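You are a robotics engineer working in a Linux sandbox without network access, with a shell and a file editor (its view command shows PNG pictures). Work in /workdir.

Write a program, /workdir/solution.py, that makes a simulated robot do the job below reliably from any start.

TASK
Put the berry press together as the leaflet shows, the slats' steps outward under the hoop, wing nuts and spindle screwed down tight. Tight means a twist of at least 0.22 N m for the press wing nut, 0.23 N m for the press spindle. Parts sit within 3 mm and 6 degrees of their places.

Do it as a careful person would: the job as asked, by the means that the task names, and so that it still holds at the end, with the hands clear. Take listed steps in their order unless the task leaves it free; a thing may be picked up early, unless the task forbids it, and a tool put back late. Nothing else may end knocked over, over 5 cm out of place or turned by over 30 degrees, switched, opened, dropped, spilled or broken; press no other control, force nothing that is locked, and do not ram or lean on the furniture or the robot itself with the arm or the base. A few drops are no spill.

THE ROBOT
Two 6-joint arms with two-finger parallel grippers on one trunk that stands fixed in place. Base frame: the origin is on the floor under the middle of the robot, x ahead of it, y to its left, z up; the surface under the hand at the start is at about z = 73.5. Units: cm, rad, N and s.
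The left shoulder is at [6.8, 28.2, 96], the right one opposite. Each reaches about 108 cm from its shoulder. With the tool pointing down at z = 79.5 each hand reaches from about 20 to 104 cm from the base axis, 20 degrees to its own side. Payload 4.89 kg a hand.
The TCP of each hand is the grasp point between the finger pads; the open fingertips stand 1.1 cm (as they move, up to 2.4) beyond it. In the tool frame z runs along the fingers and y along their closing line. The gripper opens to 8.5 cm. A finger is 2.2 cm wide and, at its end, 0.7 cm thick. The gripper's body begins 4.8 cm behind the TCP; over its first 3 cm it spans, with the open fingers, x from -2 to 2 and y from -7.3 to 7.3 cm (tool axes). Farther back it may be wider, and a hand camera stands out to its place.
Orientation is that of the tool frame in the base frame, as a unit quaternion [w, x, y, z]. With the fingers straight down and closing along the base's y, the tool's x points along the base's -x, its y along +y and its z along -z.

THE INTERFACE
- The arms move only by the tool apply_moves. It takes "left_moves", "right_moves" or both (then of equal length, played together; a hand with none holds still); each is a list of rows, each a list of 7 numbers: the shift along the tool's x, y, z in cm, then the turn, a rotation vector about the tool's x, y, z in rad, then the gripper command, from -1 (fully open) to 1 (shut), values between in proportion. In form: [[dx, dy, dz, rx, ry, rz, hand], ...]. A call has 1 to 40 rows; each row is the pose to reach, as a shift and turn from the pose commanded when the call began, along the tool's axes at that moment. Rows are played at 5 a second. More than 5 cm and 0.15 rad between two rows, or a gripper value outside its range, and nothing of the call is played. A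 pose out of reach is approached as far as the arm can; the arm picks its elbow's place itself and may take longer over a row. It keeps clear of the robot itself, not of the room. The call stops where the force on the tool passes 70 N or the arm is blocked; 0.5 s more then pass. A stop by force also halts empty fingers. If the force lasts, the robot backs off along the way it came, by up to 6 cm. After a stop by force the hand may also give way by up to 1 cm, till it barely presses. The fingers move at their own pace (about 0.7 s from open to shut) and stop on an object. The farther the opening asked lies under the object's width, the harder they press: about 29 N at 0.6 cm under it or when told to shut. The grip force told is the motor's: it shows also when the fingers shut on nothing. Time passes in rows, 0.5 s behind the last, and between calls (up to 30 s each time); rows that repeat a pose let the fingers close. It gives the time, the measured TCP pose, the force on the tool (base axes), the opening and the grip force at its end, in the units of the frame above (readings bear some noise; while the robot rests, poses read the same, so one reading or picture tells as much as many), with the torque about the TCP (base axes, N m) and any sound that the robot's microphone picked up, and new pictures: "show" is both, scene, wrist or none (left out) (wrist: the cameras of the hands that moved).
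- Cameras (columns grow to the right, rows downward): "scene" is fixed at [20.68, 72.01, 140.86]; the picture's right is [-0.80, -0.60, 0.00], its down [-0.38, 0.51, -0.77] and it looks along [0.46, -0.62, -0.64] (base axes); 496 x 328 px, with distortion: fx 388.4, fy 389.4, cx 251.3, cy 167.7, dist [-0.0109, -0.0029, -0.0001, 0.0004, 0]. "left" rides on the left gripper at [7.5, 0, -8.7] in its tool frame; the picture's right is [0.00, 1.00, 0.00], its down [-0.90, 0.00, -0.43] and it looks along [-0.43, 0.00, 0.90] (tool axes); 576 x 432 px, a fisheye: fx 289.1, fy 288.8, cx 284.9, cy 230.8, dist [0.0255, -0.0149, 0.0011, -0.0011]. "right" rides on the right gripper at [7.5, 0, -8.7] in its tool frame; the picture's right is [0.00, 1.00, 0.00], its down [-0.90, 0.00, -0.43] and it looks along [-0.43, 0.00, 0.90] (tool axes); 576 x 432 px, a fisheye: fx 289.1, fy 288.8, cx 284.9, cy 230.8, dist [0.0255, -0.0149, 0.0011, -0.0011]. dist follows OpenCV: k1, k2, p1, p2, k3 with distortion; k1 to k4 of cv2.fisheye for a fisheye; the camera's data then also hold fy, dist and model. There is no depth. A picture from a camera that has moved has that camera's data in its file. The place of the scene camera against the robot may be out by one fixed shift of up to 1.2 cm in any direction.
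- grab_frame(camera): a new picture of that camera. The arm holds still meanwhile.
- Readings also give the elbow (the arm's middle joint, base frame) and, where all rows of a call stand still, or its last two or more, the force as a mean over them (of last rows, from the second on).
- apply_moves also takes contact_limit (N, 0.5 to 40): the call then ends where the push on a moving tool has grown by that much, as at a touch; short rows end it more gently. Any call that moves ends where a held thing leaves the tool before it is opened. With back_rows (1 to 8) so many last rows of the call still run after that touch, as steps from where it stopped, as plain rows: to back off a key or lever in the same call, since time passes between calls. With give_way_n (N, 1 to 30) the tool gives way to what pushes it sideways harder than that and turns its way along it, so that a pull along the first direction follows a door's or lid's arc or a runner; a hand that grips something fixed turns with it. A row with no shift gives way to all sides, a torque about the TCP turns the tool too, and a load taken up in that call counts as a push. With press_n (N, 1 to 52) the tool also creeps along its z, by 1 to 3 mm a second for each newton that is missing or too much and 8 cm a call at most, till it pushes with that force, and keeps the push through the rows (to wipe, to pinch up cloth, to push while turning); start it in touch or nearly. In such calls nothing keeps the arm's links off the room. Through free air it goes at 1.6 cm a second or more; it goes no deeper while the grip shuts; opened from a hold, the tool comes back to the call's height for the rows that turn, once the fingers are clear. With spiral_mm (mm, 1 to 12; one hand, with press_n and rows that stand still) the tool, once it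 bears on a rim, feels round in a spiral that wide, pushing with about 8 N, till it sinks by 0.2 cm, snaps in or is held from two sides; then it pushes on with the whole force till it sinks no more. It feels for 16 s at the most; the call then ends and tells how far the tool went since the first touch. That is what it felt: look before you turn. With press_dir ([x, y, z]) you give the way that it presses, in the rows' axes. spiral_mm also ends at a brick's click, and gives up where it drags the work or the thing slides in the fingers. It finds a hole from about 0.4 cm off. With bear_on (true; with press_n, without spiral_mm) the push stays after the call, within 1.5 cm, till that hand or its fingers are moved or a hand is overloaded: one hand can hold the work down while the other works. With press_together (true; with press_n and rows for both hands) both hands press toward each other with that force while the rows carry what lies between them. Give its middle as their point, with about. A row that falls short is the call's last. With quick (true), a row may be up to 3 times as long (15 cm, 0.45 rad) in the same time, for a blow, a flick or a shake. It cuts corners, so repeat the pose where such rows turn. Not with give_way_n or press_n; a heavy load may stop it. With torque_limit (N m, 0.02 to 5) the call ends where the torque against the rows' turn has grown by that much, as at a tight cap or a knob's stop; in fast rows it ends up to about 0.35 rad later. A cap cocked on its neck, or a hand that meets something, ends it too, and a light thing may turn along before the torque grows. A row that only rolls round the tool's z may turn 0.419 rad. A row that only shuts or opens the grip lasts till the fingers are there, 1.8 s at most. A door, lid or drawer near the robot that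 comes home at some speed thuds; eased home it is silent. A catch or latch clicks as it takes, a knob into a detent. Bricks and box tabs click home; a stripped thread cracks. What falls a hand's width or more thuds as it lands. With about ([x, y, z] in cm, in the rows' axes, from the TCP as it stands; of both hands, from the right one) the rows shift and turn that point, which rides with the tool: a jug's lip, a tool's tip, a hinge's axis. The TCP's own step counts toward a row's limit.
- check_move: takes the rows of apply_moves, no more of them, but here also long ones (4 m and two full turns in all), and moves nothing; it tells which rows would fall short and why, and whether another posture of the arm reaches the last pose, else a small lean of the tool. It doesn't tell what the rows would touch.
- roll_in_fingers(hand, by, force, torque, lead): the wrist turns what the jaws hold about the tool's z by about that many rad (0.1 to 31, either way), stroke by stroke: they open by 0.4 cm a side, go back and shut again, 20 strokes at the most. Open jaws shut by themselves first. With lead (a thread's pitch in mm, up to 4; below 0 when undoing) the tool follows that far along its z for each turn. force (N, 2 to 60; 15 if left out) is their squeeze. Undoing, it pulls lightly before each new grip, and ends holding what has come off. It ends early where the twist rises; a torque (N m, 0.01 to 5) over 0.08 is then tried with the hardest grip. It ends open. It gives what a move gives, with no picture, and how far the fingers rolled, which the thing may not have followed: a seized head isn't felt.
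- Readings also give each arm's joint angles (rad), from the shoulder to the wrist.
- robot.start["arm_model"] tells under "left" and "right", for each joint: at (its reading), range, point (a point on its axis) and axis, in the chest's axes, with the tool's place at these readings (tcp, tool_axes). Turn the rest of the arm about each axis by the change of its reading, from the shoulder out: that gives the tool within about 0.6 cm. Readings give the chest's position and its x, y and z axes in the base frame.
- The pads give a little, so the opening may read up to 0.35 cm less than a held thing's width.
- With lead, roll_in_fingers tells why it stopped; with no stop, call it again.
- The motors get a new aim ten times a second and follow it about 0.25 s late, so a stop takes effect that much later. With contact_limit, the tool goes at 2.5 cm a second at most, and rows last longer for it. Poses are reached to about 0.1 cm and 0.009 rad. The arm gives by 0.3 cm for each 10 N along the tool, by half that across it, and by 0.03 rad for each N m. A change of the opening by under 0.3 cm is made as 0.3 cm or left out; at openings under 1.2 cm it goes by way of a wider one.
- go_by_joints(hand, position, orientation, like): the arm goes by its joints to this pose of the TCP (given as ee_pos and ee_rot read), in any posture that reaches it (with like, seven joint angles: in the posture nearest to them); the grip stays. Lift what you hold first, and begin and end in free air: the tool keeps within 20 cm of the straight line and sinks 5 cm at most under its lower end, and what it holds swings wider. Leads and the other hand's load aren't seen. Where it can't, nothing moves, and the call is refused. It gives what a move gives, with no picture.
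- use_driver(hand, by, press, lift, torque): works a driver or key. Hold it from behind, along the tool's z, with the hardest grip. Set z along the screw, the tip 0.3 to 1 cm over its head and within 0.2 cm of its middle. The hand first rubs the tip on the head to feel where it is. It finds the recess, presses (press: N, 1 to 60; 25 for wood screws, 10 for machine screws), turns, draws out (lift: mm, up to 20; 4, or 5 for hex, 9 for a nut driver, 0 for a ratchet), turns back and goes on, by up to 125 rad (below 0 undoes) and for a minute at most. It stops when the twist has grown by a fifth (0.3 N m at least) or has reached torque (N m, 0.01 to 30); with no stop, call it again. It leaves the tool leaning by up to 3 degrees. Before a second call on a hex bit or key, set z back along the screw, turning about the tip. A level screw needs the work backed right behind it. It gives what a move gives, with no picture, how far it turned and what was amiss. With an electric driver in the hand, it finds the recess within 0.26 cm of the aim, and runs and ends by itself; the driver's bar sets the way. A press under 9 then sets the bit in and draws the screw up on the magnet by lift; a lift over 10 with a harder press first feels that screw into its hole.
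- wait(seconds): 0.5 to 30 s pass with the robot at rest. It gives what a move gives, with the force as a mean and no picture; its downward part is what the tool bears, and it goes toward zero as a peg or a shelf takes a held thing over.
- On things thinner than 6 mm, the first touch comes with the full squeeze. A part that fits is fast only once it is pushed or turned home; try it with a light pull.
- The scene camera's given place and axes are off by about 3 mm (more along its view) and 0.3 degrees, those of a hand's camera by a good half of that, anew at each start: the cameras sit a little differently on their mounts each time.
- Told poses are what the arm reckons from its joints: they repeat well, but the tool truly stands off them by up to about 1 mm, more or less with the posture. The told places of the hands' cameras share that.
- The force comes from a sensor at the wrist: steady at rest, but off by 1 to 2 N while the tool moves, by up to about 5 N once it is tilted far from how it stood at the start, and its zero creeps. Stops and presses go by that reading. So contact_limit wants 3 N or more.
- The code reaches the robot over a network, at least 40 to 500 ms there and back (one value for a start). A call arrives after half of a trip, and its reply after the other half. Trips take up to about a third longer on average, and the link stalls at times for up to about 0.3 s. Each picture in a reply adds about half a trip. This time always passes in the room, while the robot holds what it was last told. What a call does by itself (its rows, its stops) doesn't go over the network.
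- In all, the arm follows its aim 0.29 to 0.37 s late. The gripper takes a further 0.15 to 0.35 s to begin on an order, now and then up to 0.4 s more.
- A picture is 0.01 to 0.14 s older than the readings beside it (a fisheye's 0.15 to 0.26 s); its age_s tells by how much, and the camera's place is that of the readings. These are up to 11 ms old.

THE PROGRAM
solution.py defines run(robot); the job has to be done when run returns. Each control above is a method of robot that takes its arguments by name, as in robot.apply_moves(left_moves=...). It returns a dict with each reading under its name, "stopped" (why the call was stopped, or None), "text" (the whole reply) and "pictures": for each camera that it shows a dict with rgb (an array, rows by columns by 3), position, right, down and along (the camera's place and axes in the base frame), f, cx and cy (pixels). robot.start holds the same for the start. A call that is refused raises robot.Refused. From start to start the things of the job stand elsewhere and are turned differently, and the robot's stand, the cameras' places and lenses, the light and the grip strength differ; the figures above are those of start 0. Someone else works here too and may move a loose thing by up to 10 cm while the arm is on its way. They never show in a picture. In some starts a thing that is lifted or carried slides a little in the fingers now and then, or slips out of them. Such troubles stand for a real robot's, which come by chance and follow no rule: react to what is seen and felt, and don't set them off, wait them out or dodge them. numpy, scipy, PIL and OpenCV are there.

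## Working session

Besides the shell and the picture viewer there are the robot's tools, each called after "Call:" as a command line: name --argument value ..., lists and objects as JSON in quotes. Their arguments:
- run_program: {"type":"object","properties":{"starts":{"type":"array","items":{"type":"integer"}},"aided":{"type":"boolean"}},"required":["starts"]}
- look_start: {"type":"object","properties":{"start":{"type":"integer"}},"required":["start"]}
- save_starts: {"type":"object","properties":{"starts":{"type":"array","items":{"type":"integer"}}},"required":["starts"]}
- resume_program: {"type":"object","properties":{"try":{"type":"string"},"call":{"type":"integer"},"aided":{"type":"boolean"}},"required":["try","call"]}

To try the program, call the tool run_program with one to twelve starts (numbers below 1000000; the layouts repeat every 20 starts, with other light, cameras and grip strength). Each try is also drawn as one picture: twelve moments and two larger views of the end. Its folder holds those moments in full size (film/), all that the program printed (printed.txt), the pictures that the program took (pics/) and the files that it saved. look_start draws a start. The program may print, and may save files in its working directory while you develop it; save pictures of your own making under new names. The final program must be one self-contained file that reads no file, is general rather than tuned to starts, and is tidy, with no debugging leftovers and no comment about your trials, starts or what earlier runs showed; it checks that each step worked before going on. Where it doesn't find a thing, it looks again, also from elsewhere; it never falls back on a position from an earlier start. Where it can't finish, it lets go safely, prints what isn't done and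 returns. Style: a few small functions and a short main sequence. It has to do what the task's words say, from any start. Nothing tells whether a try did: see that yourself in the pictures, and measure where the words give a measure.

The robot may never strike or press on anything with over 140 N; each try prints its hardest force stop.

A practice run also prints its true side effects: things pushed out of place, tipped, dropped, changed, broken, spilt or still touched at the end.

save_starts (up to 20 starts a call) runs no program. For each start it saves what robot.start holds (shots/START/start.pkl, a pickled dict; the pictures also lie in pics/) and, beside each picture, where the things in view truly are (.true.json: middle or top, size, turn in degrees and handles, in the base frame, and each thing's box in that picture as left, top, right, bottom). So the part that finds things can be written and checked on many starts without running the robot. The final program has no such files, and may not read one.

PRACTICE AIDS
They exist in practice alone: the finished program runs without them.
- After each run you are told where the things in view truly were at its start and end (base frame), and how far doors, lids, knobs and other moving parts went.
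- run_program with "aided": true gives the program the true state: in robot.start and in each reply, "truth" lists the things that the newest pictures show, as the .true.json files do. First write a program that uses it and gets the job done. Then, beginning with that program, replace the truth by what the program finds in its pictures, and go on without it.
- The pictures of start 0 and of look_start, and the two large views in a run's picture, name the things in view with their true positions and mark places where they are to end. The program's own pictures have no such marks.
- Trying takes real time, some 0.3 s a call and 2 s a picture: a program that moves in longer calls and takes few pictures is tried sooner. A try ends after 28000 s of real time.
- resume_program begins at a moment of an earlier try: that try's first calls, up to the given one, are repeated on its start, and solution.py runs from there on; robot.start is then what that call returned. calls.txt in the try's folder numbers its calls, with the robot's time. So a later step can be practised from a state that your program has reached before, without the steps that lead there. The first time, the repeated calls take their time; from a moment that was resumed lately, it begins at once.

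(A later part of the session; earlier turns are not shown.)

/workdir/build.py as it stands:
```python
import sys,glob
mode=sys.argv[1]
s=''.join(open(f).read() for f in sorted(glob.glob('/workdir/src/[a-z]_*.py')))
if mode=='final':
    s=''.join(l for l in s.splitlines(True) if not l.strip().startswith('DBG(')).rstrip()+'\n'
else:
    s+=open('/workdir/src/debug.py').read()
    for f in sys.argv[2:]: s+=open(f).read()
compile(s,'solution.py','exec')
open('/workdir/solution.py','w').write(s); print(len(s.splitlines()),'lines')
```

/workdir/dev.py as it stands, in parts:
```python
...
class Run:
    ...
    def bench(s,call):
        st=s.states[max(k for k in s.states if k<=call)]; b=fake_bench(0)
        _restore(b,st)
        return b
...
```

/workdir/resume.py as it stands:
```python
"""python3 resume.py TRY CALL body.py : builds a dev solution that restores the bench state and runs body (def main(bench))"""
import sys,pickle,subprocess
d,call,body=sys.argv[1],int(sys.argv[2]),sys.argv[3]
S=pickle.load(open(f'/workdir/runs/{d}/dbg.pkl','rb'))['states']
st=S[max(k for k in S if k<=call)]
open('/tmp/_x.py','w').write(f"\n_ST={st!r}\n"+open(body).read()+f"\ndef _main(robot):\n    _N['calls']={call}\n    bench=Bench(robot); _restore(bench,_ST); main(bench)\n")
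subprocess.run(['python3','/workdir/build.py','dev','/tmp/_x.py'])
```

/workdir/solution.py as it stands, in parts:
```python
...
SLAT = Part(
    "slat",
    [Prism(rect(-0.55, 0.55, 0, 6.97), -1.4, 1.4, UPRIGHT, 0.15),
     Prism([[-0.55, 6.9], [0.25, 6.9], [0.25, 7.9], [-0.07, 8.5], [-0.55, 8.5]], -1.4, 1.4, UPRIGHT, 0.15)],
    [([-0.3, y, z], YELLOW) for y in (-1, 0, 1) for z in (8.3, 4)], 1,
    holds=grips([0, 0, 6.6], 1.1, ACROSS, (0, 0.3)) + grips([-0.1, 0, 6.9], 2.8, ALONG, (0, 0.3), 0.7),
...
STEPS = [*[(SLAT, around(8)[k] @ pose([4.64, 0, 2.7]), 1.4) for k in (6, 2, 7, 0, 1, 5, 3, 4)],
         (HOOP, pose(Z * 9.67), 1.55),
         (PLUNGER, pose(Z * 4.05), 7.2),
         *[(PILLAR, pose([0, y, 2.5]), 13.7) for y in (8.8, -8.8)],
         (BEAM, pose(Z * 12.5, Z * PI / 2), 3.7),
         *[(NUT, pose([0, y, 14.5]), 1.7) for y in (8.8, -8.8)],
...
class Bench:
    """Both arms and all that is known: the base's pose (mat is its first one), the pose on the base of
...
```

```bash
cd /workdir; cat src/f_bench.py src/debug.py; cat src/g_pick.py
```

```text
# ---------------------------------------------------------------- the bench

SURE = 0.4
WRIST = Shape(Prism(ring(4, 12), -26, -8, gap=1), Prism(rect(5.5, 11, -2.5, 2.5), -12.5, -7.8, gap=0.7),
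              Prism(rect(-6, -3, -2.5, 2.5), -12.7, -7.6, gap=0.7))
FINGERTIPS = np.c_[rect(-1.1, 1.1, -5, 5), np.full(4, 2.45)]
MAT_MIDDLE, MAT_HALF = np.array([[-4.5, 0], [16.5, 44]])
MAT_BACK = MAT_MIDDLE[0] + MAT_HALF[0]


class Thing:
    """A part with its pose (on the bench, or in the tool frame while it is held) and its close views."""

    def __init__(self, part, frame):
        self.part, self.frame, self.views = part, frame, []


class Bench:
    """Both arms and all that is known: the base's pose (mat is its first one), the pose on the base of
    each step's part once it is fitted, the loose things, their stands, and where a pick has failed."""

    def __init__(self, robot):
        self.arms = [Arm(robot, "left"), Arm(robot, "right")]
        self.base, self.mat, self.fitted, self.vain_searches = None, None, {}, 0
        self.loose, self.stands, self.first_areas, self.begun = [], [], [], set()
        self.false_finds, self.failed_grips = [], []

    def open_steps(self):
        return [step for step in range(len(STEPS)) if step not in self.fitted]

    def press(self):
        return [(BASE.shape, self.base)] + [(STEPS[step][0].shape, self.base @ place)
                                            for step, place in self.fitted.items()]

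    def bodies(self, but=None):
        return self.press() + [(thing.part.shape, thing.frame) for thing in self.loose if thing is not but]

    def floor_under(self, points):
        """The height of the mat, or of the table beside it, under each point."""
        return self.mat[2, 3] - 0.9 * np.any(abs(put(inv(self.mat), points)[:, :2] - MAT_MIDDLE) > MAT_HALF + 0.3, 1)

    def raised(self, tool, load=None):
        """The pose, lifted if need be till the hand and its load pass over everything."""
        ceiling = max(put(frame, shape.points)[:, 2].max() for shape, frame in self.press()) + 1.2
        points = [FINGERTIPS, WRIST.points] + ([put(load.frame, load.part.shape.points)] if load else [])
        return moved(tool, Z * max(0, ceiling - put(tool, np.vstack(points))[:, 2].min()))

    def clearance(self, tool, opening, bodies):
        """The least gap between the hand and the bodies, here and on the way down to here."""
        gaps = [9.0]
        near = [body for body in bodies + self.stands if body[0].distance(body[1], put(tool, [[0, 0, -6]]))[0] < 16]
        for shape in (hand_shape(opening), WRIST) if near else ():
            others = np.vstack([put(frame, other.points[::2]) for other, frame in near])
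            gaps.append(gap_to(near, put(tool, shape.points[::3])))
            gaps += [shape.distance(moved(tool, Z * rise), others).min() for rise in (0, 3, 6)]
        return min(gaps)

    def pose_cost(self, arm, tool, opening, load, bodies):
        """How awkward it is to bring the hand down to this pose; infinite where it can't be done."""
        cost = max(arm.strain(tool), arm.strain(self.raised(tool, load)))
        wrist = put(tool, -Z * 24.2) - 10 * arm.posture(tool[:3, 3], tool[:3, 2])[0]
        if cost == np.inf or min(wrist[2] - 8, put(tool, WRIST.points)[:, 2].min()) < self.base[2, 3] + 1:
            return np.inf
        gap = self.clearance(tool, opening, bodies)
        return cost + 3 * lean_of(tool @ DOWN) ** 2 + 4 * max(0, 0.8 - gap) + 100 * max(0, 0.1 - gap)

    def travel(self, arm, goal):
        """Takes the hand up, across and down to the goal, with the other arm out of the way."""
        for other in self.arms:
            if other is not arm:
                self.park(other)
        self.cross(arm, goal)

    def park(self, arm):
        rest = pose(arm.shoulder * [1, 1.4, 1] + [35, 0, 10]) @ DOWN
        if norm(offset(arm.aim, rest)) > 1:
            self.cross(arm, rest)

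    def cross(self, arm, goal):
        up, over = self.raised(arm.aim, arm.load), self.raised(goal, arm.load)
        level = [self.raised(tool, arm.load) for tool in arm.line(up, over, 4)]
        stop = arm.play(arm.line(arm.aim, up) + [up] + level + [over] + arm.line(over, goal, 3) + [goal])
        if stop:
            raise Trouble(f"the {arm.side} arm {stop}")
        arm.trim()

    def look_from(self, arm, point, roll=0.0):
        """A view with the open hand over the point, or as near to it as the arm reaches."""
        while arm.posture(point, -Z)[1] > 78:
            point = point + unit((arm.shoulder - point) * [1, 1, 0])
        arm.width = OPEN
        self.travel(arm, arm.rolled(point, -Z, roll))
        return arm.look()

    def nearer_arm(self, point):
        return min(self.arms, key=lambda arm: norm(point - arm.shoulder))

    def find_base(self):
        """Finds the base from where the hands are, else from other places high over the table."""
        middle = np.array([66, 0, 74.4])
        for shift in (None, 0, -12, 12):
            for arm in self.arms if shift is not None else ():
                arm.move(at_height(arm.aim, 110), pose([58 + shift, 0.45 * arm.shoulder[1], 110]) @ DOWN, settle=1)
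            found = detect(BASE, BASE.rests, ([arm.look() for arm in self.arms], middle, (28, 32)))
            DBG('find base', [round(float(s), 2) for _, s in found])
            if found and found[0][1] > 0.42:
                self.base = pose(found[0][0][:3, 3], Z * wrap(yaw_of(found[0][0]), PI))
                return
        raise Trouble("the base was not found")

    def calibrate(self, arm):
        """Measures the camera's mount, and the base with it, from views at four turns of the wrist."""
        for height in (22, 25, 28):
            views = [self.look_from(arm, put(self.base, Z * height), roll) for roll in (-2.3, -0.75, 0.75, 2.3)]
            arm.mount[:] = 0
            frame, score = fit_mount(views, locate(BASE, self.base, views, retries=2)[0])
            DBG('calibrated', arm.side, arm.mount, frame, score)
            if score > 0.5:
                self.base = pose(frame[:3, 3], Z * yaw_of(frame))
                return
        raise Trouble(f"the {arm.side} camera could not be calibrated")

    def find_leaflet(self, views):
        """The pose of the leaflet, which stands behind the mat."""
        guesses = [self.mat @ pose([x, y, -0.9], Z * yaw)
                   for x in np.arange(14.5, 19) for y in range(-6, 8, 2) for yaw in np.linspace(-0.1, 0.1, 5)]
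        return likeliest(fit(LEAFLET, guess, views, LEVEL, self.press(), guess) for guess in guesses)[0]

    def view_press(self):
        """Looks down on the press from three sides, and measures the base there; gives that area."""
        arm = self.nearer_arm(self.mat[:3, 3])
        views = [self.look_from(arm, put(self.mat, Z * 25), roll) for roll in (-2.1, 0, 2.1)]
        if not self.refresh_base(views, arm):
            self.find_base()
            self.refresh_base(views, arm)
        return views, self.mat[:3, 3], (20, 20)

    def view_mat(self):
        """Looks over both halves of the mat, after each vain search from other places; gives the two areas."""
        shift = put(pose(turn=Z * 2.4 * self.vain_searches), X * 3 * self.vain_searches)
        return [([self.look_from(arm, put(self.mat, shift + [x, side * y, 25]), side * roll)
                  for x, y, roll in ((-9, 20, 0), (-2, 28, 2.6), (6, 37, 0))],
                 put(self.mat, [-4.5, side * 28, 0]), (30, 38)) for arm, side in zip(self.arms, (1, -1))]

    def changes(self, area, index=0):
        """The views of the press's area (or of a half of the mat), set against those from the start."""
        return [view.since(first) for view, first in zip(area[0], self.first_areas[index][0])]

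    def perched(self, part, views):
        """Fits of the part as it would stand on the way down into an open place."""
        slips = [pose(turn=Z * yaw) for yaw in np.arange(0, PI, 0.3 if part.lead else PI)]
        slips += [pose(put(turn, X * 0.7), put(turn, Y * 0.1)) for turn in around(8) if part is HOOP]
        guesses = [[self.base @ moved(place, Z * height) @ slip for slip in slips for height in np.arange(0, depth, 0.7)]
                   for other, place, depth in (STEPS[step] for step in self.open_steps()) if other is part]
        firsts = [likeliest(fit(part.shape, guess, views, ASLANT, self.press()) for guess in group) for group in guesses]
        return [locate(part, frame, views, self.press(), retries=3) for frame, _ in firsts]

    def strays(self, part, areas):
        """Fits of the part where it has come to lie since the start: on the press, the mat or the table."""
        found = self.perched(part, self.changes(areas[0]))
        for index, levels in enumerate(((0, 2.6, 4) + (14.5,) * (part in (NUT, SPINDLE)), (0, -0.9), (0, -0.9))):
            views, (_, middle, extent) = self.changes(areas[index], index), areas[index]
            for level in levels:
                found += detect(part, [*part.rests, *part.falls], (views, middle + Z * level, extent), 1, self.bodies())
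        return found

    def adopt(self, part, found, count, least):
        """Notes the best fits as loose things, minding where picks have failed; gives how many are still missing."""
        for frame, score in ranked((frame, score - 0.07 * sum(norm(put(frame, part.shape.heart) - miss) < 2
                                                              for miss in self.false_finds)) for frame, score in found):
            if count and score > least and is_apart(part, frame, self.bodies()[len(self.press()):]):
                DBG('   at', part.name, inv(self.base) @ frame, score) if least == SURE else None
                self.loose.append(Thing(part, frame))
                count -= 1
        return count

    def survey(self, areas):
        """Finds the parts that are still to be fitted, the large ones first."""
        wanted = [STEPS[step][0] for step in self.open_steps()] + [CUP]
        self.loose = []
        for part in filter(wanted.count, (BEAM, HOOP, PLUNGER, PILLAR, SPINDLE, NUT, SLAT, CUP)):
            count, extent = wanted.count(part), np.add((16, 28), 3 * self.vain_searches)
            found = [entry for views, middle, _ in areas[1:]
                     for entry in detect(part, part.rests, (views, middle, extent), count, self.bodies())]
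            DBG('survey', part.name, sorted([round(float(s), 2) for _, s in found])[::-1][:count + 2])
            count = self.adopt(part, found, count, 0.55)
            if count and part is not CUP and areas is not self.first_areas:
                found += self.strays(part, areas)
                DBG('strays', part.name, sorted([round(float(s), 2) for _, s in found])[::-1][:wanted.count(part) + 5])
            self.adopt(part, found, count, SURE)
        for thing in self.loose:
            if lean_of(thing.frame) > 0.08 and areas is not self.first_areas:
                thing.views += min(areas, key=lambda area: norm(area[1] - thing.frame[:3, 3]))[0]
        self.vain_searches = 0 if any(thing.part is wanted[0] for thing in self.loose) else self.vain_searches + 1

    def refresh_base(self, views, arm):
        """Measures the base anew in views from close by; tells whether it shows there.
        A hand with the spindle hides most of it, so the beam stands in for it then."""
        others = self.bodies() + ([(arm.load.part.shape, arm.tool @ arm.load.frame)] if arm.load else [])
        mark, rise = (BEAM, 0.4) if arm.load and arm.load.part is SPINDLE else (BASE, 0.001)
        shape, guess = others.pop([shape for shape, _ in others].index(mark.shape))
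        for retries in (0, 6):
            frame, score = fit(shape, guess, views, [0.5, 0.5, rise, 1e-4, 1e-4, 0.05], others, retries=retries)
            DBG('  base', offset(guess, frame), score)
            if score > 0.4:
                self.base = at_height(frame @ inv(guess) @ self.base, self.base[2, 3])
                return True
        return False



import pickle, time, traceback
np.set_printoptions(precision=2, suppress=True, linewidth=220)
_LOG, _VIEWS, _STATES, _N = [], [], {}, {'calls': 0, 't': 0, 'truth': None, 'bench': None}
def _fmt(x):
    if isinstance(x, np.ndarray) and x.shape == (4, 4):
        return f"{x[:3,3].round(2)}r{np.degrees(Rotation.from_matrix(x[:3,:3]).as_euler('ZYX')).round(1)}"
    if isinstance(x, np.ndarray) and x.shape == (6,): return f"{x[:3].round(2)}d{np.degrees(x[3:]).round(1)}"
    if isinstance(x, (float, np.floating)): return f"{x:.2f}"
    return str(x)
def DBG(*a):
    line = f"c{_N['calls']} v{len(_VIEWS)-1} " + ' '.join(' '.join(map(_fmt, a)).split()).replace('[ ', '[').replace(' ]', ']')
    open('log.txt', 'a').write(line + '\n')
def _state(b):
    names = {v: k for k, v in globals().items() if isinstance(v, Part)}
    return dict(base=b.base.tolist(), mat=None if b.mat is None else b.mat.tolist(), fitted={k: f.tolist() for k, f in b.fitted.items()},
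                stands=[('SLAT' if s is STANDS[SLAT] else 'LEAFLET' if s is LEAFLET else 'PILLAR', f.tolist()) for s, f in b.stands], loose=[(names[t.part], t.frame.tolist()) for t in b.loose],
                arms=[dict(mount=a.mount.tolist(), width=a.width, aim=a.aim.tolist(), load=a.load and (names[a.load.part], a.load.frame.tolist())) for a in b.arms])
def _restore(b, s):
    b.base = np.array(s['base']); b.mat = np.array(s.get('mat') or s['base'])
    b.fitted = {k: np.array(f) for k, f in (s['fitted'].items() if isinstance(s['fitted'], dict) else enumerate(f for _, f in s['fitted']))}
    b.stands = [(STANDS.get(globals()[n], LEAFLET), np.array(f)) for n, f in s.get('stands', [])]
    b.loose = [Thing(globals()[n], np.array(f)) for n, f in s['loose']]
    for a, d in zip(b.arms, s['arms']):
        a.mount[:] = d['mount']; a.width = d['width']; a.aim = np.array(d['aim'])
        a.load = d['load'] and Thing(globals()[d['load'][0]], np.array(d['load'][1]))
class _Spy:
    def __init__(s, robot): s._r = robot; s.start = robot.start; s.Refused = robot.Refused
    def __getattr__(s, name):
        def call(**kw):
            b = _N['bench']
            if b is not None and getattr(b, 'base', None) is not None: _STATES[_N['calls']] = _state(b)
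            r = getattr(s._r, name)(**kw)
            _N['calls'] += 1
            if r.get('truth'): _N['truth'] = r['truth']
            if name != 'grab_frame':
                extra = [l for l in r['text'].splitlines() if not l.startswith(('t:', 'left_', 'right_', 'chest', 'left joints', 'right joints')) and 'changed by as much as was asked' not in l]
                if extra: DBG('TEXT', extra)
                side = 'left' if 'left_moves' in kw or kw.get('hand') == 'left' else 'right'
                open('calls_log.txt', 'a').write(f"c{_N['calls']} t{r.get('t')} {name} {side} n{len(kw.get(side+'_moves', []))} { {k: v for k, v in kw.items() if 'moves' not in k} } p{r.get(side+'_ee_pos')} q{r.get(side+'_joint angles', [0])[-1]} f{r.get(side+'_contact_force')} m{r.get(side+'_moment')} o{r.get(side+'_opening')} g{r.get(side+'_finger_force')} {(r.get('stopped') or '')[:70]}\n")
            return r
        return call
_look = Arm.look
def _look2(self):
    v = _look(self)
    _VIEWS.append(dict(side=self.side, told=v.told, tool=v.tool, opening=self.opening, mount=self.mount, call=_N['calls'], truth=_N['truth']))
    return v
Arm.look = _look2
_init = Bench.__init__
def _init2(self, robot): _N['bench'] = self; _init(self, robot)
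Bench.__init__ = _init2
_main = run
def run(robot):
    t = time.time(); c = time.process_time()
    try: _main(_Spy(robot))
    except Exception: DBG('CRASH', traceback.format_exc()); raise
    finally:
        DBG('END real', time.time() - t, 'cpu', time.process_time() - c)
        if _N['bench'] is not None and getattr(_N['bench'], 'base', None) is not None: _STATES[_N['calls']] = _state(_N['bench'])
        pickle.dump(dict(views=_VIEWS, states=_STATES), open('dbg.pkl', 'wb'))
# ---------------------------------------------------------------- picking

PICK_ROOM, LEAST_ROOM = 1.8, 0.7
STILL, SLEWED = [0.03, 0.03, 0.03, 0.003, 0.002, 0.003], [0.5, 0.05, 0.25, 0.1, 0.15, 0.1]


def cheapest(options):
    return min(options, key=lambda option: option[0], default=(np.inf, None))


def hand_on(bench, part, frame, hold, width):
    """The tool's pose for a hold, lifted if need be to keep the fingertips, open and shut, off the mat."""
    tips = put(frame @ hold, [[x, side * (opening / 2 + thickness), tip_reach(opening)] for x in both_ways(1.1)
                              for side in (1, -1) for thickness in (0, 0.7) for opening in (width, width + PICK_ROOM)])
    floor = np.maximum(bench.floor_under(tips), put(frame, part.shape.points)[:, 2].min())
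    closing = (frame @ hold)[:3, 1]
    up = Z - closing[2] * closing
    return moved(frame @ hold, up / max(up[2], 0.1) * (floor + 0.15 - tips[:, 2]).max(initial=0))


def pick_cost(bench, arm, thing, frame, hold, width):
    """How awkward a hold is on the thing where it lies. One that leaves little of it between the pads is dear,
    and so is one that has failed."""
    tool = hand_on(bench, thing.part, frame, hold, width)
    x, y, z = put(inv(tool) @ frame, thing.part.shape.points).T
    bite = np.minimum(1.1 - abs(x), tip_reach(width) - z)[abs(y) > width / 2 - 0.05].max(initial=0)
    failures = sum(norm(offset(tool, failed) * np.repeat([1, 5], 3)) < 1 for failed in bench.failed_grips)
    load, bodies = Thing(thing.part, inv(hold)), bench.bodies(thing)
    cost = bench.pose_cost(arm, tool, width + PICK_ROOM, load, bodies)
    if 8 < cost < np.inf:
        cost = min(cost, 4 + bench.pose_cost(arm, tool, width + LEAST_ROOM, load, bodies))
    return (cost + 100 * max(0, 0.4 - bite) + 3 * max(0, 0.8 - bite) + 12 * failures
            - 0.01 * norm(frame[:3, 3] - bench.base[:3, 3]))


def best_target(bench, arm, load, width, targets, bodies):
    """The cost of the easiest of these poses for the load, and that pose."""
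    return cheapest((bench.pose_cost(arm, target @ inv(load.frame), width + LEAST_ROOM, load, bodies)
                     + 5 * (lean_of(target) > 0.1) - 0.1 * norm(offset(bench.base, target)[:2]), target)
                    for target in targets)


def plan_carry(bench, things, holds, targets, surcharge=0):
    """The easiest way to bring one of the things to one of the target poses:
    (cost, arm, thing, the thing's pose, the hold on it, its width there)."""
    options, part = [], things[0].part
    choices = [(thing, frame) for thing in things
               for end in (part.either_end(thing.frame) if part is PILLAR else [thing.frame]) for frame in part.alike(end)]
    for hold, width, cost in sorted(holds, key=lambda entry: entry[2]):
        load, cost = Thing(part, inv(hold)), cost + surcharge
        for arm in bench.arms if cost < cheapest(options)[0] + 0.5 else ():
            at_pick, *choice = cheapest((pick_cost(bench, arm, thing, frame, hold, width), thing, frame)
                                        for thing, frame in choices)
            if cost + at_pick < cheapest(options)[0]:
                at_place = best_target(bench, arm, load, width, targets, bench.bodies(choice[0]))[0]
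                options.append((cost + at_pick + at_place, arm, *choice, hold, width))
    return cheapest(options)


def sight(bench, arm, thing, frame, hold, width):
    """Brings the hand over the thing, looking at it on the way; tells whether the hold still suits it."""
    part, views = thing.part, thing.views
    tool, heart = hand_on(bench, part, frame, hold, width), put(frame, part.shape.heart)
    is_perched, roll = heart[2] > bench.base[2, 3] + 8, arm.roll(tool)
    if is_perched or lean_of(frame) > 0.5:
        views.append(bench.look_from(arm, heart + Z * (11 if is_perched else 17), roll - np.copysign(1.5, roll)))
    hover = moved(tool, Z * (put(frame, part.shape.points)[:, 2].max() + 1.5 - put(tool, FINGERTIPS)[:, 2].min()))
    arm.width = width + PICK_ROOM
    bench.travel(arm, bench.raised(moved(hover, Z * 5)))
    views.append(arm.look())
    arm.move(hover, pace=3, settle=1)
    views.append(arm.look())
    if is_perched:
        bench.refresh_base(views[-3:], arm)
    thing.frame, score = locate(part, frame, views, bench.bodies(thing), retries=3)
    DBG('sight', part.name, arm.side, thing.frame, offset(frame, thing.frame), score)
    if score < SURE:
        bench.false_finds.append(heart)
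        raise Trouble(f"the {part.name} is not where it was")
    planned, actual = (pick_cost(bench, arm, thing, lie, hold, width) for lie in (frame, thing.frame))
    return norm(offset(frame, thing.frame)[3:]) < 0.3 and actual < planned + 15


def grasp(bench, arm, thing, hold, width):
    """Grips the thing under the hand."""
    part, tool = thing.part, hand_on(bench, thing.part, thing.frame, hold, width)
    gap = bench.clearance(tool, width + PICK_ROOM, bench.bodies(thing))
    arm.grip(width + np.clip(PICK_ROOM + 2 * (gap - 0.15), LEAST_ROOM, PICK_ROOM))
    arm.move(at_height(tool, arm.aim[2, 3] - 1))
    for force in (6, 8):
        if not arm.move(tool, pace=0.4, contact_limit=force) or offset(tool, arm.tool)[2] < 0.3:
            break
    short = offset(tool, arm.tool)[2]
    if short < 0.5:
        arm.grip(0)
    DBG('  gripped', offset(tool, arm.tool), arm.opening, arm.force)
    if short >= 0.5 or abs(arm.opening + 0.1 - width) > 0.4:
        bench.failed_grips.append(tool)
        raise Trouble(f"the fingers missed the {part.name}")
    bench.loose.remove(thing)
    arm.load = Thing(part, inv(moved(tool, Z * short)) @ thing.frame)


def lift(bench, arm):
    """Lifts the gripped part; if it is stuck, or is about to slip out, it is left where it was."""
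    part, start, opening = arm.load.part, arm.aim, arm.opening
    is_stuck = arm.move(moved(start, Z * 3.5), pace=0.5, settle=1, contact_limit=7) and part.lead
    if is_stuck or abs(arm.opening - opening) > 0.25:
        arm.move(start, pace=0.3, contact_limit=3)
        arm.load = None
        raise Trouble(f"the {part.name} does not come up well")
    measure_load(bench, arm, arm.look())


def measure_load(bench, arm, view, least=0.2):
    """Measures how the held part sits between the pads. The larger a change is, and the less it is
    a slide downward, the more clearly it has to show."""
    part, down = arm.load.part, unit(view.tool[2, :3] * [-1, 0, -1])

    def merit(entry):
        change = offset(pose(Z * 1.5), inv(view.tool) @ entry[0] @ inv(arm.load.frame) @ pose(Z * 1.5))
        drop = change[:3] @ down
        return entry[1] - 0.2 * norm(change[:3] - drop * down) - max(0.07 * drop, -0.3 * drop) - 0.8 * norm(change[3:])

    shifts = [0 * X, *both_ways(0.8 * X), 0.9 * down] + [1.8 * down] * (part in (SLAT, PILLAR))
    frame, score = max((fit(part.shape, view.tool @ pose(shift) @ arm.load.frame, [view], slack, bench.bodies(),
                            view.tool @ pose(Z * 1.5), retries=3)
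                        for slack, shift in [(STILL, 0 * X)] + [(SLEWED, shift) for shift in shifts]), key=merit)
    DBG('  held', part.name, offset(arm.load.frame, inv(view.tool) @ frame), score, arm.opening)
    if score < least:
        raise Trouble(f"the {part.name} does not sit in the fingers as it should")
    arm.load.frame = inv(view.tool) @ frame
```

```bash
cd /workdir; cat src/h_place.py; sed -n 470,500p runs/059_start96/calls.txt | cut -c1-200; wc -l runs/059_start96/calls.txt; cat runs/059_start96/printed.txt
```

```text
# ---------------------------------------------------------------- placing

THREADED, LOOSE = [0.2, 0.2, 0.2, 0.01, 0.01, 0.3], [0.4, 0.4, 0.3, 0.05, 0.05, 0.05]


def is_started(bench, arm, place, depth):
    """Whether the held part is a hoop that is over the slats already, or a screw part that is on its thread."""
    part = arm.load.part
    miss = put(arm.tool @ arm.load.frame, part.shape.heart) - put(bench.base @ place, part.shape.heart)
    reach = 1.2 if part is HOOP else 0.4 if part.lead else 0
    return norm(miss[:2]) < reach and -1.5 < miss[2] < depth - 0.3


def line_up(bench, arm, place, least=0.2):
    """Brings the held part to a pose on the base, by sight; gives the tool's pose there."""
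    bench.travel(arm, bench.raised(bench.base @ place @ inv(arm.load.frame), arm.load))
    for is_high in (True, False):
        view = arm.look()
        measure_load(bench, arm, view, least)
        if not bench.refresh_base([view], arm) and not is_high:
            raise Trouble("the base is not where it was")
        DBG('  miss', offset(arm.tool @ arm.load.frame, bench.base @ place), 'lag', offset(arm.aim, arm.tool))
        goal = bench.base @ place @ inv(arm.load.frame)
        if is_high:
            arm.move(at_height(goal, max(arm.aim[2, 3], goal[2, 3] + 0.8)), goal, pace=3, settle=1)
    return goal


def lower(arm, seat, height, force):
    """Lets the load down to a height over its seat, slowly at the end; gives the height it got to."""
    goal = moved(seat, Z * height)
    near = moved(goal, Z * min(1.2, offset(goal, arm.aim)[2]))
    arm.play(arm.line(arm.aim, near, 0.45) + arm.line(near, goal, 0.13), contact_limit=force)
    DBG('  lowered', offset(seat @ arm.load.frame, arm.tool @ arm.load.frame) if arm.load else offset(seat, arm.tool), arm.force, arm.moment)
    return offset(seat, arm.tool)[2]


def wiggle(arm, seat, radius):
    """Stirs and twists the held part a little, under a light push."""
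    start = at_height(seat, arm.aim[2, 3]) @ arm.load.frame
    waves = radius * np.sin(np.outer(np.linspace(0, 2 * PI, 40), [2, 3, 5]))
    arm.play([moved(start, [x, y, 0], Z * yaw / 9) @ inv(arm.load.frame) for x, y, yaw in waves],
             press_n=4, press_dir=[-float(share) for share in arm.aim[2, :3]])


def enter(bench, arm, place, depth):
    """Starts the held part into its place; where it lands on the rim, it tries close beside, then lines
    up anew and tries farther out. Gives the tool's pose with the part seated."""
    part = arm.load.part
    rings = ((0.3, 6), (0.55, 10)) if part is SPINDLE else ((0.09, 4), (0.16, 8), (0.25, 8))
    inside = depth - (1.4 if part is SPINDLE else 0.6)
    for attempt, (radius, count) in enumerate(rings):
        hover = line_up(bench, arm, moved(place, Z * (depth + 0.8)), SURE if attempt else 0.2)
        for sidestep in [np.zeros(3)] + [put(turn, Y * radius) for turn in around(count)]:
            seat = moved(hover, (bench.base @ place)[:3, :3] @ sidestep - Z * (depth + 0.8))
            arm.move(moved(seat, Z * (depth + 0.5)))
            if lower(arm, seat, inside, 4) > inside + 0.18 and part is NUT and attempt and not sidestep.any():
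                wiggle(arm, seat, radius)
            if offset(seat, arm.tool)[2] <= inside + 0.18:
                return seat
    raise Trouble(f"the {part.name} does not go into its place")


def insert(bench, arm, place, depth):
    seat = enter(bench, arm, place, depth)
    for radius in (0, 0.12, 0.2, 0.28):
        if radius:
            wiggle(arm, seat, radius)
        if any(lower(arm, seat, -0.35, force) < (min(1.5, depth / 2) if radius else 0.25) for force in (8, 10)):
            return
    raise Trouble(f"the {arm.load.part.name} does not go all the way down")


def work_hoop_down(bench, arm, place, depth):
    """Twists the hoop to and fro, letting it sink as far as it goes without force, and pushes it onto the steps."""
    def tool_at(height, yaw=0.0):
        return moved(bench.base @ place, Z * height, Z * yaw) @ inv(arm.load.frame)

    height = 0.5 if is_started(bench, arm, place, depth) else depth + 0.1
    if height > depth:
        line_up(bench, arm, moved(place, Z * (depth + 1)))
    arm.move(tool_at(height), pace=0.2, settle=3)
    idle, firm = arm.force[2], 0
    for stroke in range(36):
        arm.move(tool_at(height, (0.11 if height > 0 else 0.06) * (-1) ** stroke), pace=0.4, settle=3)
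        firm = firm + 1 if arm.force[2] - idle > 2.2 else 0
        DBG('  hoop', height, arm.force[2] - idle)
        if height < -0.35 or firm >= (3 if height < 0.1 else 6):
            break
        if not firm:
            height -= 0.15 if height > 0.2 else 0.07
    if height > 1:
        raise Trouble("the hoop does not go over the slats")
    arm.move(tool_at(height + 0.08), pace=0.25, settle=1)


def centre(bench, arm, place):
    """Shifts the held hoop or plunger on its seat till it shows in the middle of its play."""
    for _ in range(5):
        view = arm.look()
        bench.refresh_base([view], arm)
        if arm.load.part is HOOP:
            seen, _ = fit(HOOP.shape, arm.tool @ arm.load.frame, [view], LOOSE, bench.press(), retries=2)
            DBG('  slid', offset(arm.tool @ arm.load.frame, seen), _)
            arm.load.frame = inv(arm.tool) @ seen
        miss = offset(bench.base @ place, arm.tool @ arm.load.frame)
        DBG('  centre', miss, arm.force)
        if norm(miss[:2]) < 0.07:
            return
        arm.move(moved(at_height(arm.aim, arm.tool[2, 3]), miss[:3] * [-0.8, -0.8, 0]), pace=0.15, settle=2, contact_limit=5)


def let_go(arm):
    arm.load = None
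    arm.grip(arm.opening + 0.15 + LEAST_ROOM)
    arm.move(arm.aim @ pose(-Z * 4.5), pace=1.5, settle=1)


def check_place(bench, step, views):
    """Notes and tells whether the step's part shows in its place."""
    part, place, _ = STEPS[step]
    bench.fitted.pop(step, None)
    slack = THREADED if part.lead else LOOSE
    leeway, most_lean = (0.23, 0.055) if part in (HOOP, PLUNGER) else (0.35, 0.09)
    frame, edges = likeliest(fit(part.shape, bench.base @ place @ pose(turn=Z * yaw), views, slack, bench.press(), retries=2)
                             for yaw in np.arange(0, PI, 0.3 if part.lead else PI))
    score = edges * colour_share(part, frame, views, bench.press())
    miss = put(frame, part.shape.heart) - put(bench.base @ place, part.shape.heart)
    DBG('  placed', step, part.name, miss, np.degrees(lean_of(frame)), score, colour_share(part, frame, views, bench.press()))
    shows = edges > 0.42 and score > {HOOP: 0.15, PLUNGER: 0.48}.get(part, 0.33)
    if shows and norm(miss[:2]) < leeway and abs(miss[2]) < 0.45 and lean_of(frame) < most_lean:
        bench.fitted[step] = inv(bench.base) @ frame if part.lead else place
    return step in bench.fitted


# ---------------------------------------------------------------- screwing

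TIGHT = 0.34


def tighten(arm, part, idle):
    """Turns on in small steps; tells whether the twist has reached the aim."""
    while arm.roll(arm.aim) > -2.85:
        arm.twist(0.05)
        twist = arm.moment[2] - idle
        DBG('  twist', twist, arm.roll(arm.tool), arm.opening)
        if twist > TIGHT:
            print(f"The {part.name} is tight at {twist:.2f} N m.")
            return True
    return False


def regrip(arm, part, axis, height):
    """Opens wide, takes the wrist half a turn back, and grips the part on its thread again."""
    hold, width, _ = part.holds[0]
    arm.load = None
    arm.grip(2 * norm(part.shape.points[:, :2]).max() + 1.1)
    arm.move(arm.rolled(axis + Z * (height + hold[2, 3]), -Z, arm.roll(arm.aim)))
    arm.twist(-PI)
    arm.trim()
    idle = arm.force, arm.moment[2]
    arm.grip(0)
    if abs(arm.opening + 0.1 - width) > 0.4:
        raise Trouble(f"the fingers missed the {part.name}")
    return idle


def take_off(arm, part, idle):
    """Pulls lightly at the gripped part; unless its thread holds it, it is the load again."""
    start = arm.aim
    if arm.move(moved(start, Z * 0.8), pace=0.2, settle=3, contact_limit=3) or arm.force[2] - idle[2] < -2:
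        arm.move(start, pace=0.2, contact_limit=3)
    else:
        arm.load = Thing(part, inv(part.holds[0][0]))


def screw_down(bench, arm, place, depth):
    """Sets the held part on its thread and turns it, half a turn at a time, till it is tight."""
    part, axis = arm.load.part, (bench.base @ place)[:3, 3]
    if is_started(bench, arm, place, depth):
        held = arm.aim @ arm.load.frame
        seat = pose(axis, Z * yaw_of(held)) @ inv(arm.load.frame)
        DBG('  straighten', offset(held, seat @ arm.load.frame))
        arm.move(moved(seat, Z * (held[2, 3] - axis[2])), pace=0.2, settle=1)
    else:
        wound = arm.rolled(axis, -Z, 2.7) @ arm.load.frame
        seat = enter(bench, arm, pose(place[:3, 3], Z * (yaw_of(wound) - yaw_of(bench.base))), depth)
    idle_force, idle_twist, axis = arm.force, arm.moment[2], (seat @ arm.load.frame)[:3, 3]
    lower(arm, seat, 0, 4)
    arm.twist(arm.roll(arm.aim) + PI / 2, pace=0.145, axis=axis, press_n=4, torque_limit=0.15)
    height = offset(seat, arm.tool)[2]
    for _ in range(int(2 * height / part.lead) + 8):
        DBG('  stroke', height, arm.tool[2, 3] - seat[2, 3], arm.force - idle_force, arm.moment, arm.opening)
        axis = axis + (arm.force - idle_force) * [0.007, 0.007, 0]
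        idle_force, idle_twist = regrip(arm, part, axis, height)
        height = max(0.1, height - part.lead / 2)
        pace = 0.4 if height > 0.22 + part.lead / 2 else 0.145
        stop = arm.twist(arm.roll(arm.aim) + PI / 2, part.lead / 2, pace, torque_limit=0.12)
        if stop and tighten(arm, part, idle_twist):
            return
    take_off(arm, part, idle_force)
    raise Trouble(f"the {part.name} does not get tight")


470 1538.5 s apply_moves
471 1542.7 s apply_moves
472 1544.1 s apply_moves
473 1544.3 s grab_frame
474 1550.2 s apply_moves
475 1551.6 s apply_moves
476 1551.8 s grab_frame
477 1557.0 s apply_moves
478 1557.2 s grab_frame
479 1591.4 s apply_moves
480 1592.8 s apply_moves
481 1597.4 s apply_moves
482 1598.8 s apply_moves
483 1599.0 s grab_frame
484 1603.5 s apply_moves
485 1603.7 s grab_frame
486 1606.0 s apply_moves
487 1606.2 s grab_frame
488 1641.8 s apply_moves
489 1647.4 s apply_moves
490 1649.2 s apply_moves
491 1651.0 s apply_moves
492 1652.6 s apply_moves
493 1657.4 s apply_moves
494 1658.8 s apply_moves
494 runs/059_start96/calls.txt
Trouble: the slat slipped out of the fingers
Trouble: the slat had to be pushed into the open
Trouble: the slat had to be pushed into the open
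Trouble: the slat had to be pushed into the open
Trouble: the slat had to be pushed into the open
Trouble: the slat had to be pushed into the open
Trouble: the slat had to be pushed into the open
Trouble: the slat had to be pushed into the open
Trouble: the slat had to be pushed into the open
Not fitted: slat, hoop, plunger, pillar, pillar, beam, wing nut, wing nut, spindle.
```

```bash
cd /workdir; cat > h_resume2.py <<'E'
_job = _main
class _Done(Exception): pass
def main(bench):
    Bench.changes = lambda self, area, index=0: area[0]
    bench.first_areas = [1]; bench.begun = set(bench.fitted)
    globals()['Bench'] = lambda robot: bench
    _do = do_step
    def do2(bench, step):
        if STEPS[step][0] is not SLAT: raise _Done()
        _do(bench, step)
    globals()['do_step'] = do2
    _sh, n = shove, [0]
    def sh2(bench, things):
        n[0] += 1
        if n[0] > 3: raise _Done()
        return _sh(bench, things)
    globals()['shove'] = sh2
    try: _job(bench.arms[0].robot)
    except _Done: pass
E
python3 resume.py 059_start96 494 h_resume2.py; tail -c 3000 solution.py | head -c 1500
```

```text
1610 lines
098838783, 0.0017236801866572424, -25.501199880494426], [-0.0006438743129316436, -0.0016070986120969755, 0.9999985013288369, 74.2426816519527], [0.0, 0.0, 0.0, 1.0]]), ('PILLAR', [[0.8385793024823013, -0.5447795333322201, -0.00011623521405321573, 69.48905991499234], [0.5447781112101963, 0.8385765855969094, 0.0024737895786998017, -32.506306384470896], [-0.0012501978033193158, -0.00213779113976209, 0.9999969334225456, 74.24216414958047], [0.0, 0.0, 0.0, 1.0]]), ('SPINDLE', [[0.7806429455659853, -0.16845589437997185, 0.601846494703347, 50.79513135743107], [0.5346433790052156, -0.3187006566426464, -0.7826789563680826, -31.473205167502222], [0.32365575666740004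, 0.9327660495023335, -0.15872759077067533, 76.29403137880321], [0.0, 0.0, 0.0, 1.0]]), ('NUT', [[-0.3186735419427845, -0.947864484947614, -0.00030305219863868677, 57.86331382905951], [0.9478645185718693, -0.3186734641309733, -0.000278731562667722, -9.708355198962742], [0.00016762505513398578, -0.0003760768006913755, 0.999999915234037, 74.24567534355783], [0.0, 0.0, 0.0, 1.0]]), ('NUT', [[0.8838555679868603, -0.46775990624564334, -7.104710791084575e-05, 55.4165890210128], [0.46775991155062485, 0.8838555546306076, 0.0001539310651410971, -25.594228342682914], [-9.207399631250396e-06, -0.00016928581792341165, 0.9999999856287679, 74.23993494005165], [0.0, 0.0, 0.0, 1.0]]), ('CUP', [[0.9999734996820416, 0.007278184363515296, 0.00016723044178018653, 59.49443320334152], [-0.007278180108533526, 0.9999735133573857, -2.603832555272412
```

Call:
resume_program --try "059_start96" --call 494 --aided true

```text
start 96: the program ran to its end; ended at 2015 s after 98 calls; force stops 0; side effects: none; picture: runs/061_start96/film.png
truly, at the start (base frame, cm): berry press base middle [61.4, 6.5, 82.5], turned -90.0 degrees; basket slat middle [62.5, 46.0, 78.6], turned 180.0 degrees; basket slat middle [62.5, 39.2, 78.6], turned 180.0 degrees; basket slat middle [62.5, 32.4, 78.6], turned 180.0 degrees; basket slat middle [62.5, 25.6, 78.6], turned 180.0 degrees; basket slat middle [70.0, 46.0, 78.6], turned 180.0 degrees; basket slat middle [70.0, 39.2, 78.6], turned 180.0 degrees; basket slat middle [70.0, 32.4, 78.6], turned 180.0 degrees; basket slat middle [70.0, 25.6, 78.6], turned 180.0 degrees; basket hoop middle [50.1, 36.6, 75.9], turned 134.0 degrees; pressing plunger middle [70.5, -13.5, 77.5], turned 137.0 degrees; press pillar middle [69.5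, -25.5, 79.4], turned -90.0 degrees; press pillar middle [69.5, -32.5, 79.4], turned -90.0 degrees; press beam middle [46.5, -22.5, 76.6], turned -90.0 degrees; press wing nut middle [57.9, -9.7, 75.4], turned 109.0 degrees; press wing nut middle [55.4, -25.6, 75.4], turned 28.0 degrees
truly, at the end (base frame, cm): berry press base middle [61.4, 6.5, 82.5], turned -90.0 degrees; basket slat middle [62.4, 11.2, 81.2], turned 90.0 degrees; basket slat middle [76.0, 18.0, 74.0], turned -92.0 degrees; basket slat middle [65.7, 9.8, 81.2], turned 45.0 degrees; basket slat middle [59.3, 9.8, 81.2], turned 135.0 degrees; basket slat middle [62.5, 1.8, 81.2], turned -90.0 degrees; basket slat middle [65.7, 3.2, 81.2], turned -45.0 degrees; basket slat middle [67.1, 6.4, 81.2], turned 0.0 degrees; basket slat middle [59.2, 3.2, 81.2], turned -135.0 degrees; basket hoop middle [50.1, 36.6, 75.9], turned 134.0 degrees; pressing plunger middle [70.5, -13.5, 77.5], turned 137.0 degrees; press pillar middle [69.5, -25.5, 79.4], turned -90.0 degrees; press pillar middle [69.5, -32.5, 79.4], turned -90.0 degrees; press beam middle [46.5, -22.5, 76.6], turned -90.0 degrees; press wing nut middle [57.9, -9.7, 75.4], turned 109.0 degrees; press wing nut middle [55.4, -25.6, 75.4], turned 28.0 degrees
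Trouble: no hand gets at the slat
Trouble: no hand gets at the slat
Trouble: no hand gets at the slat
```

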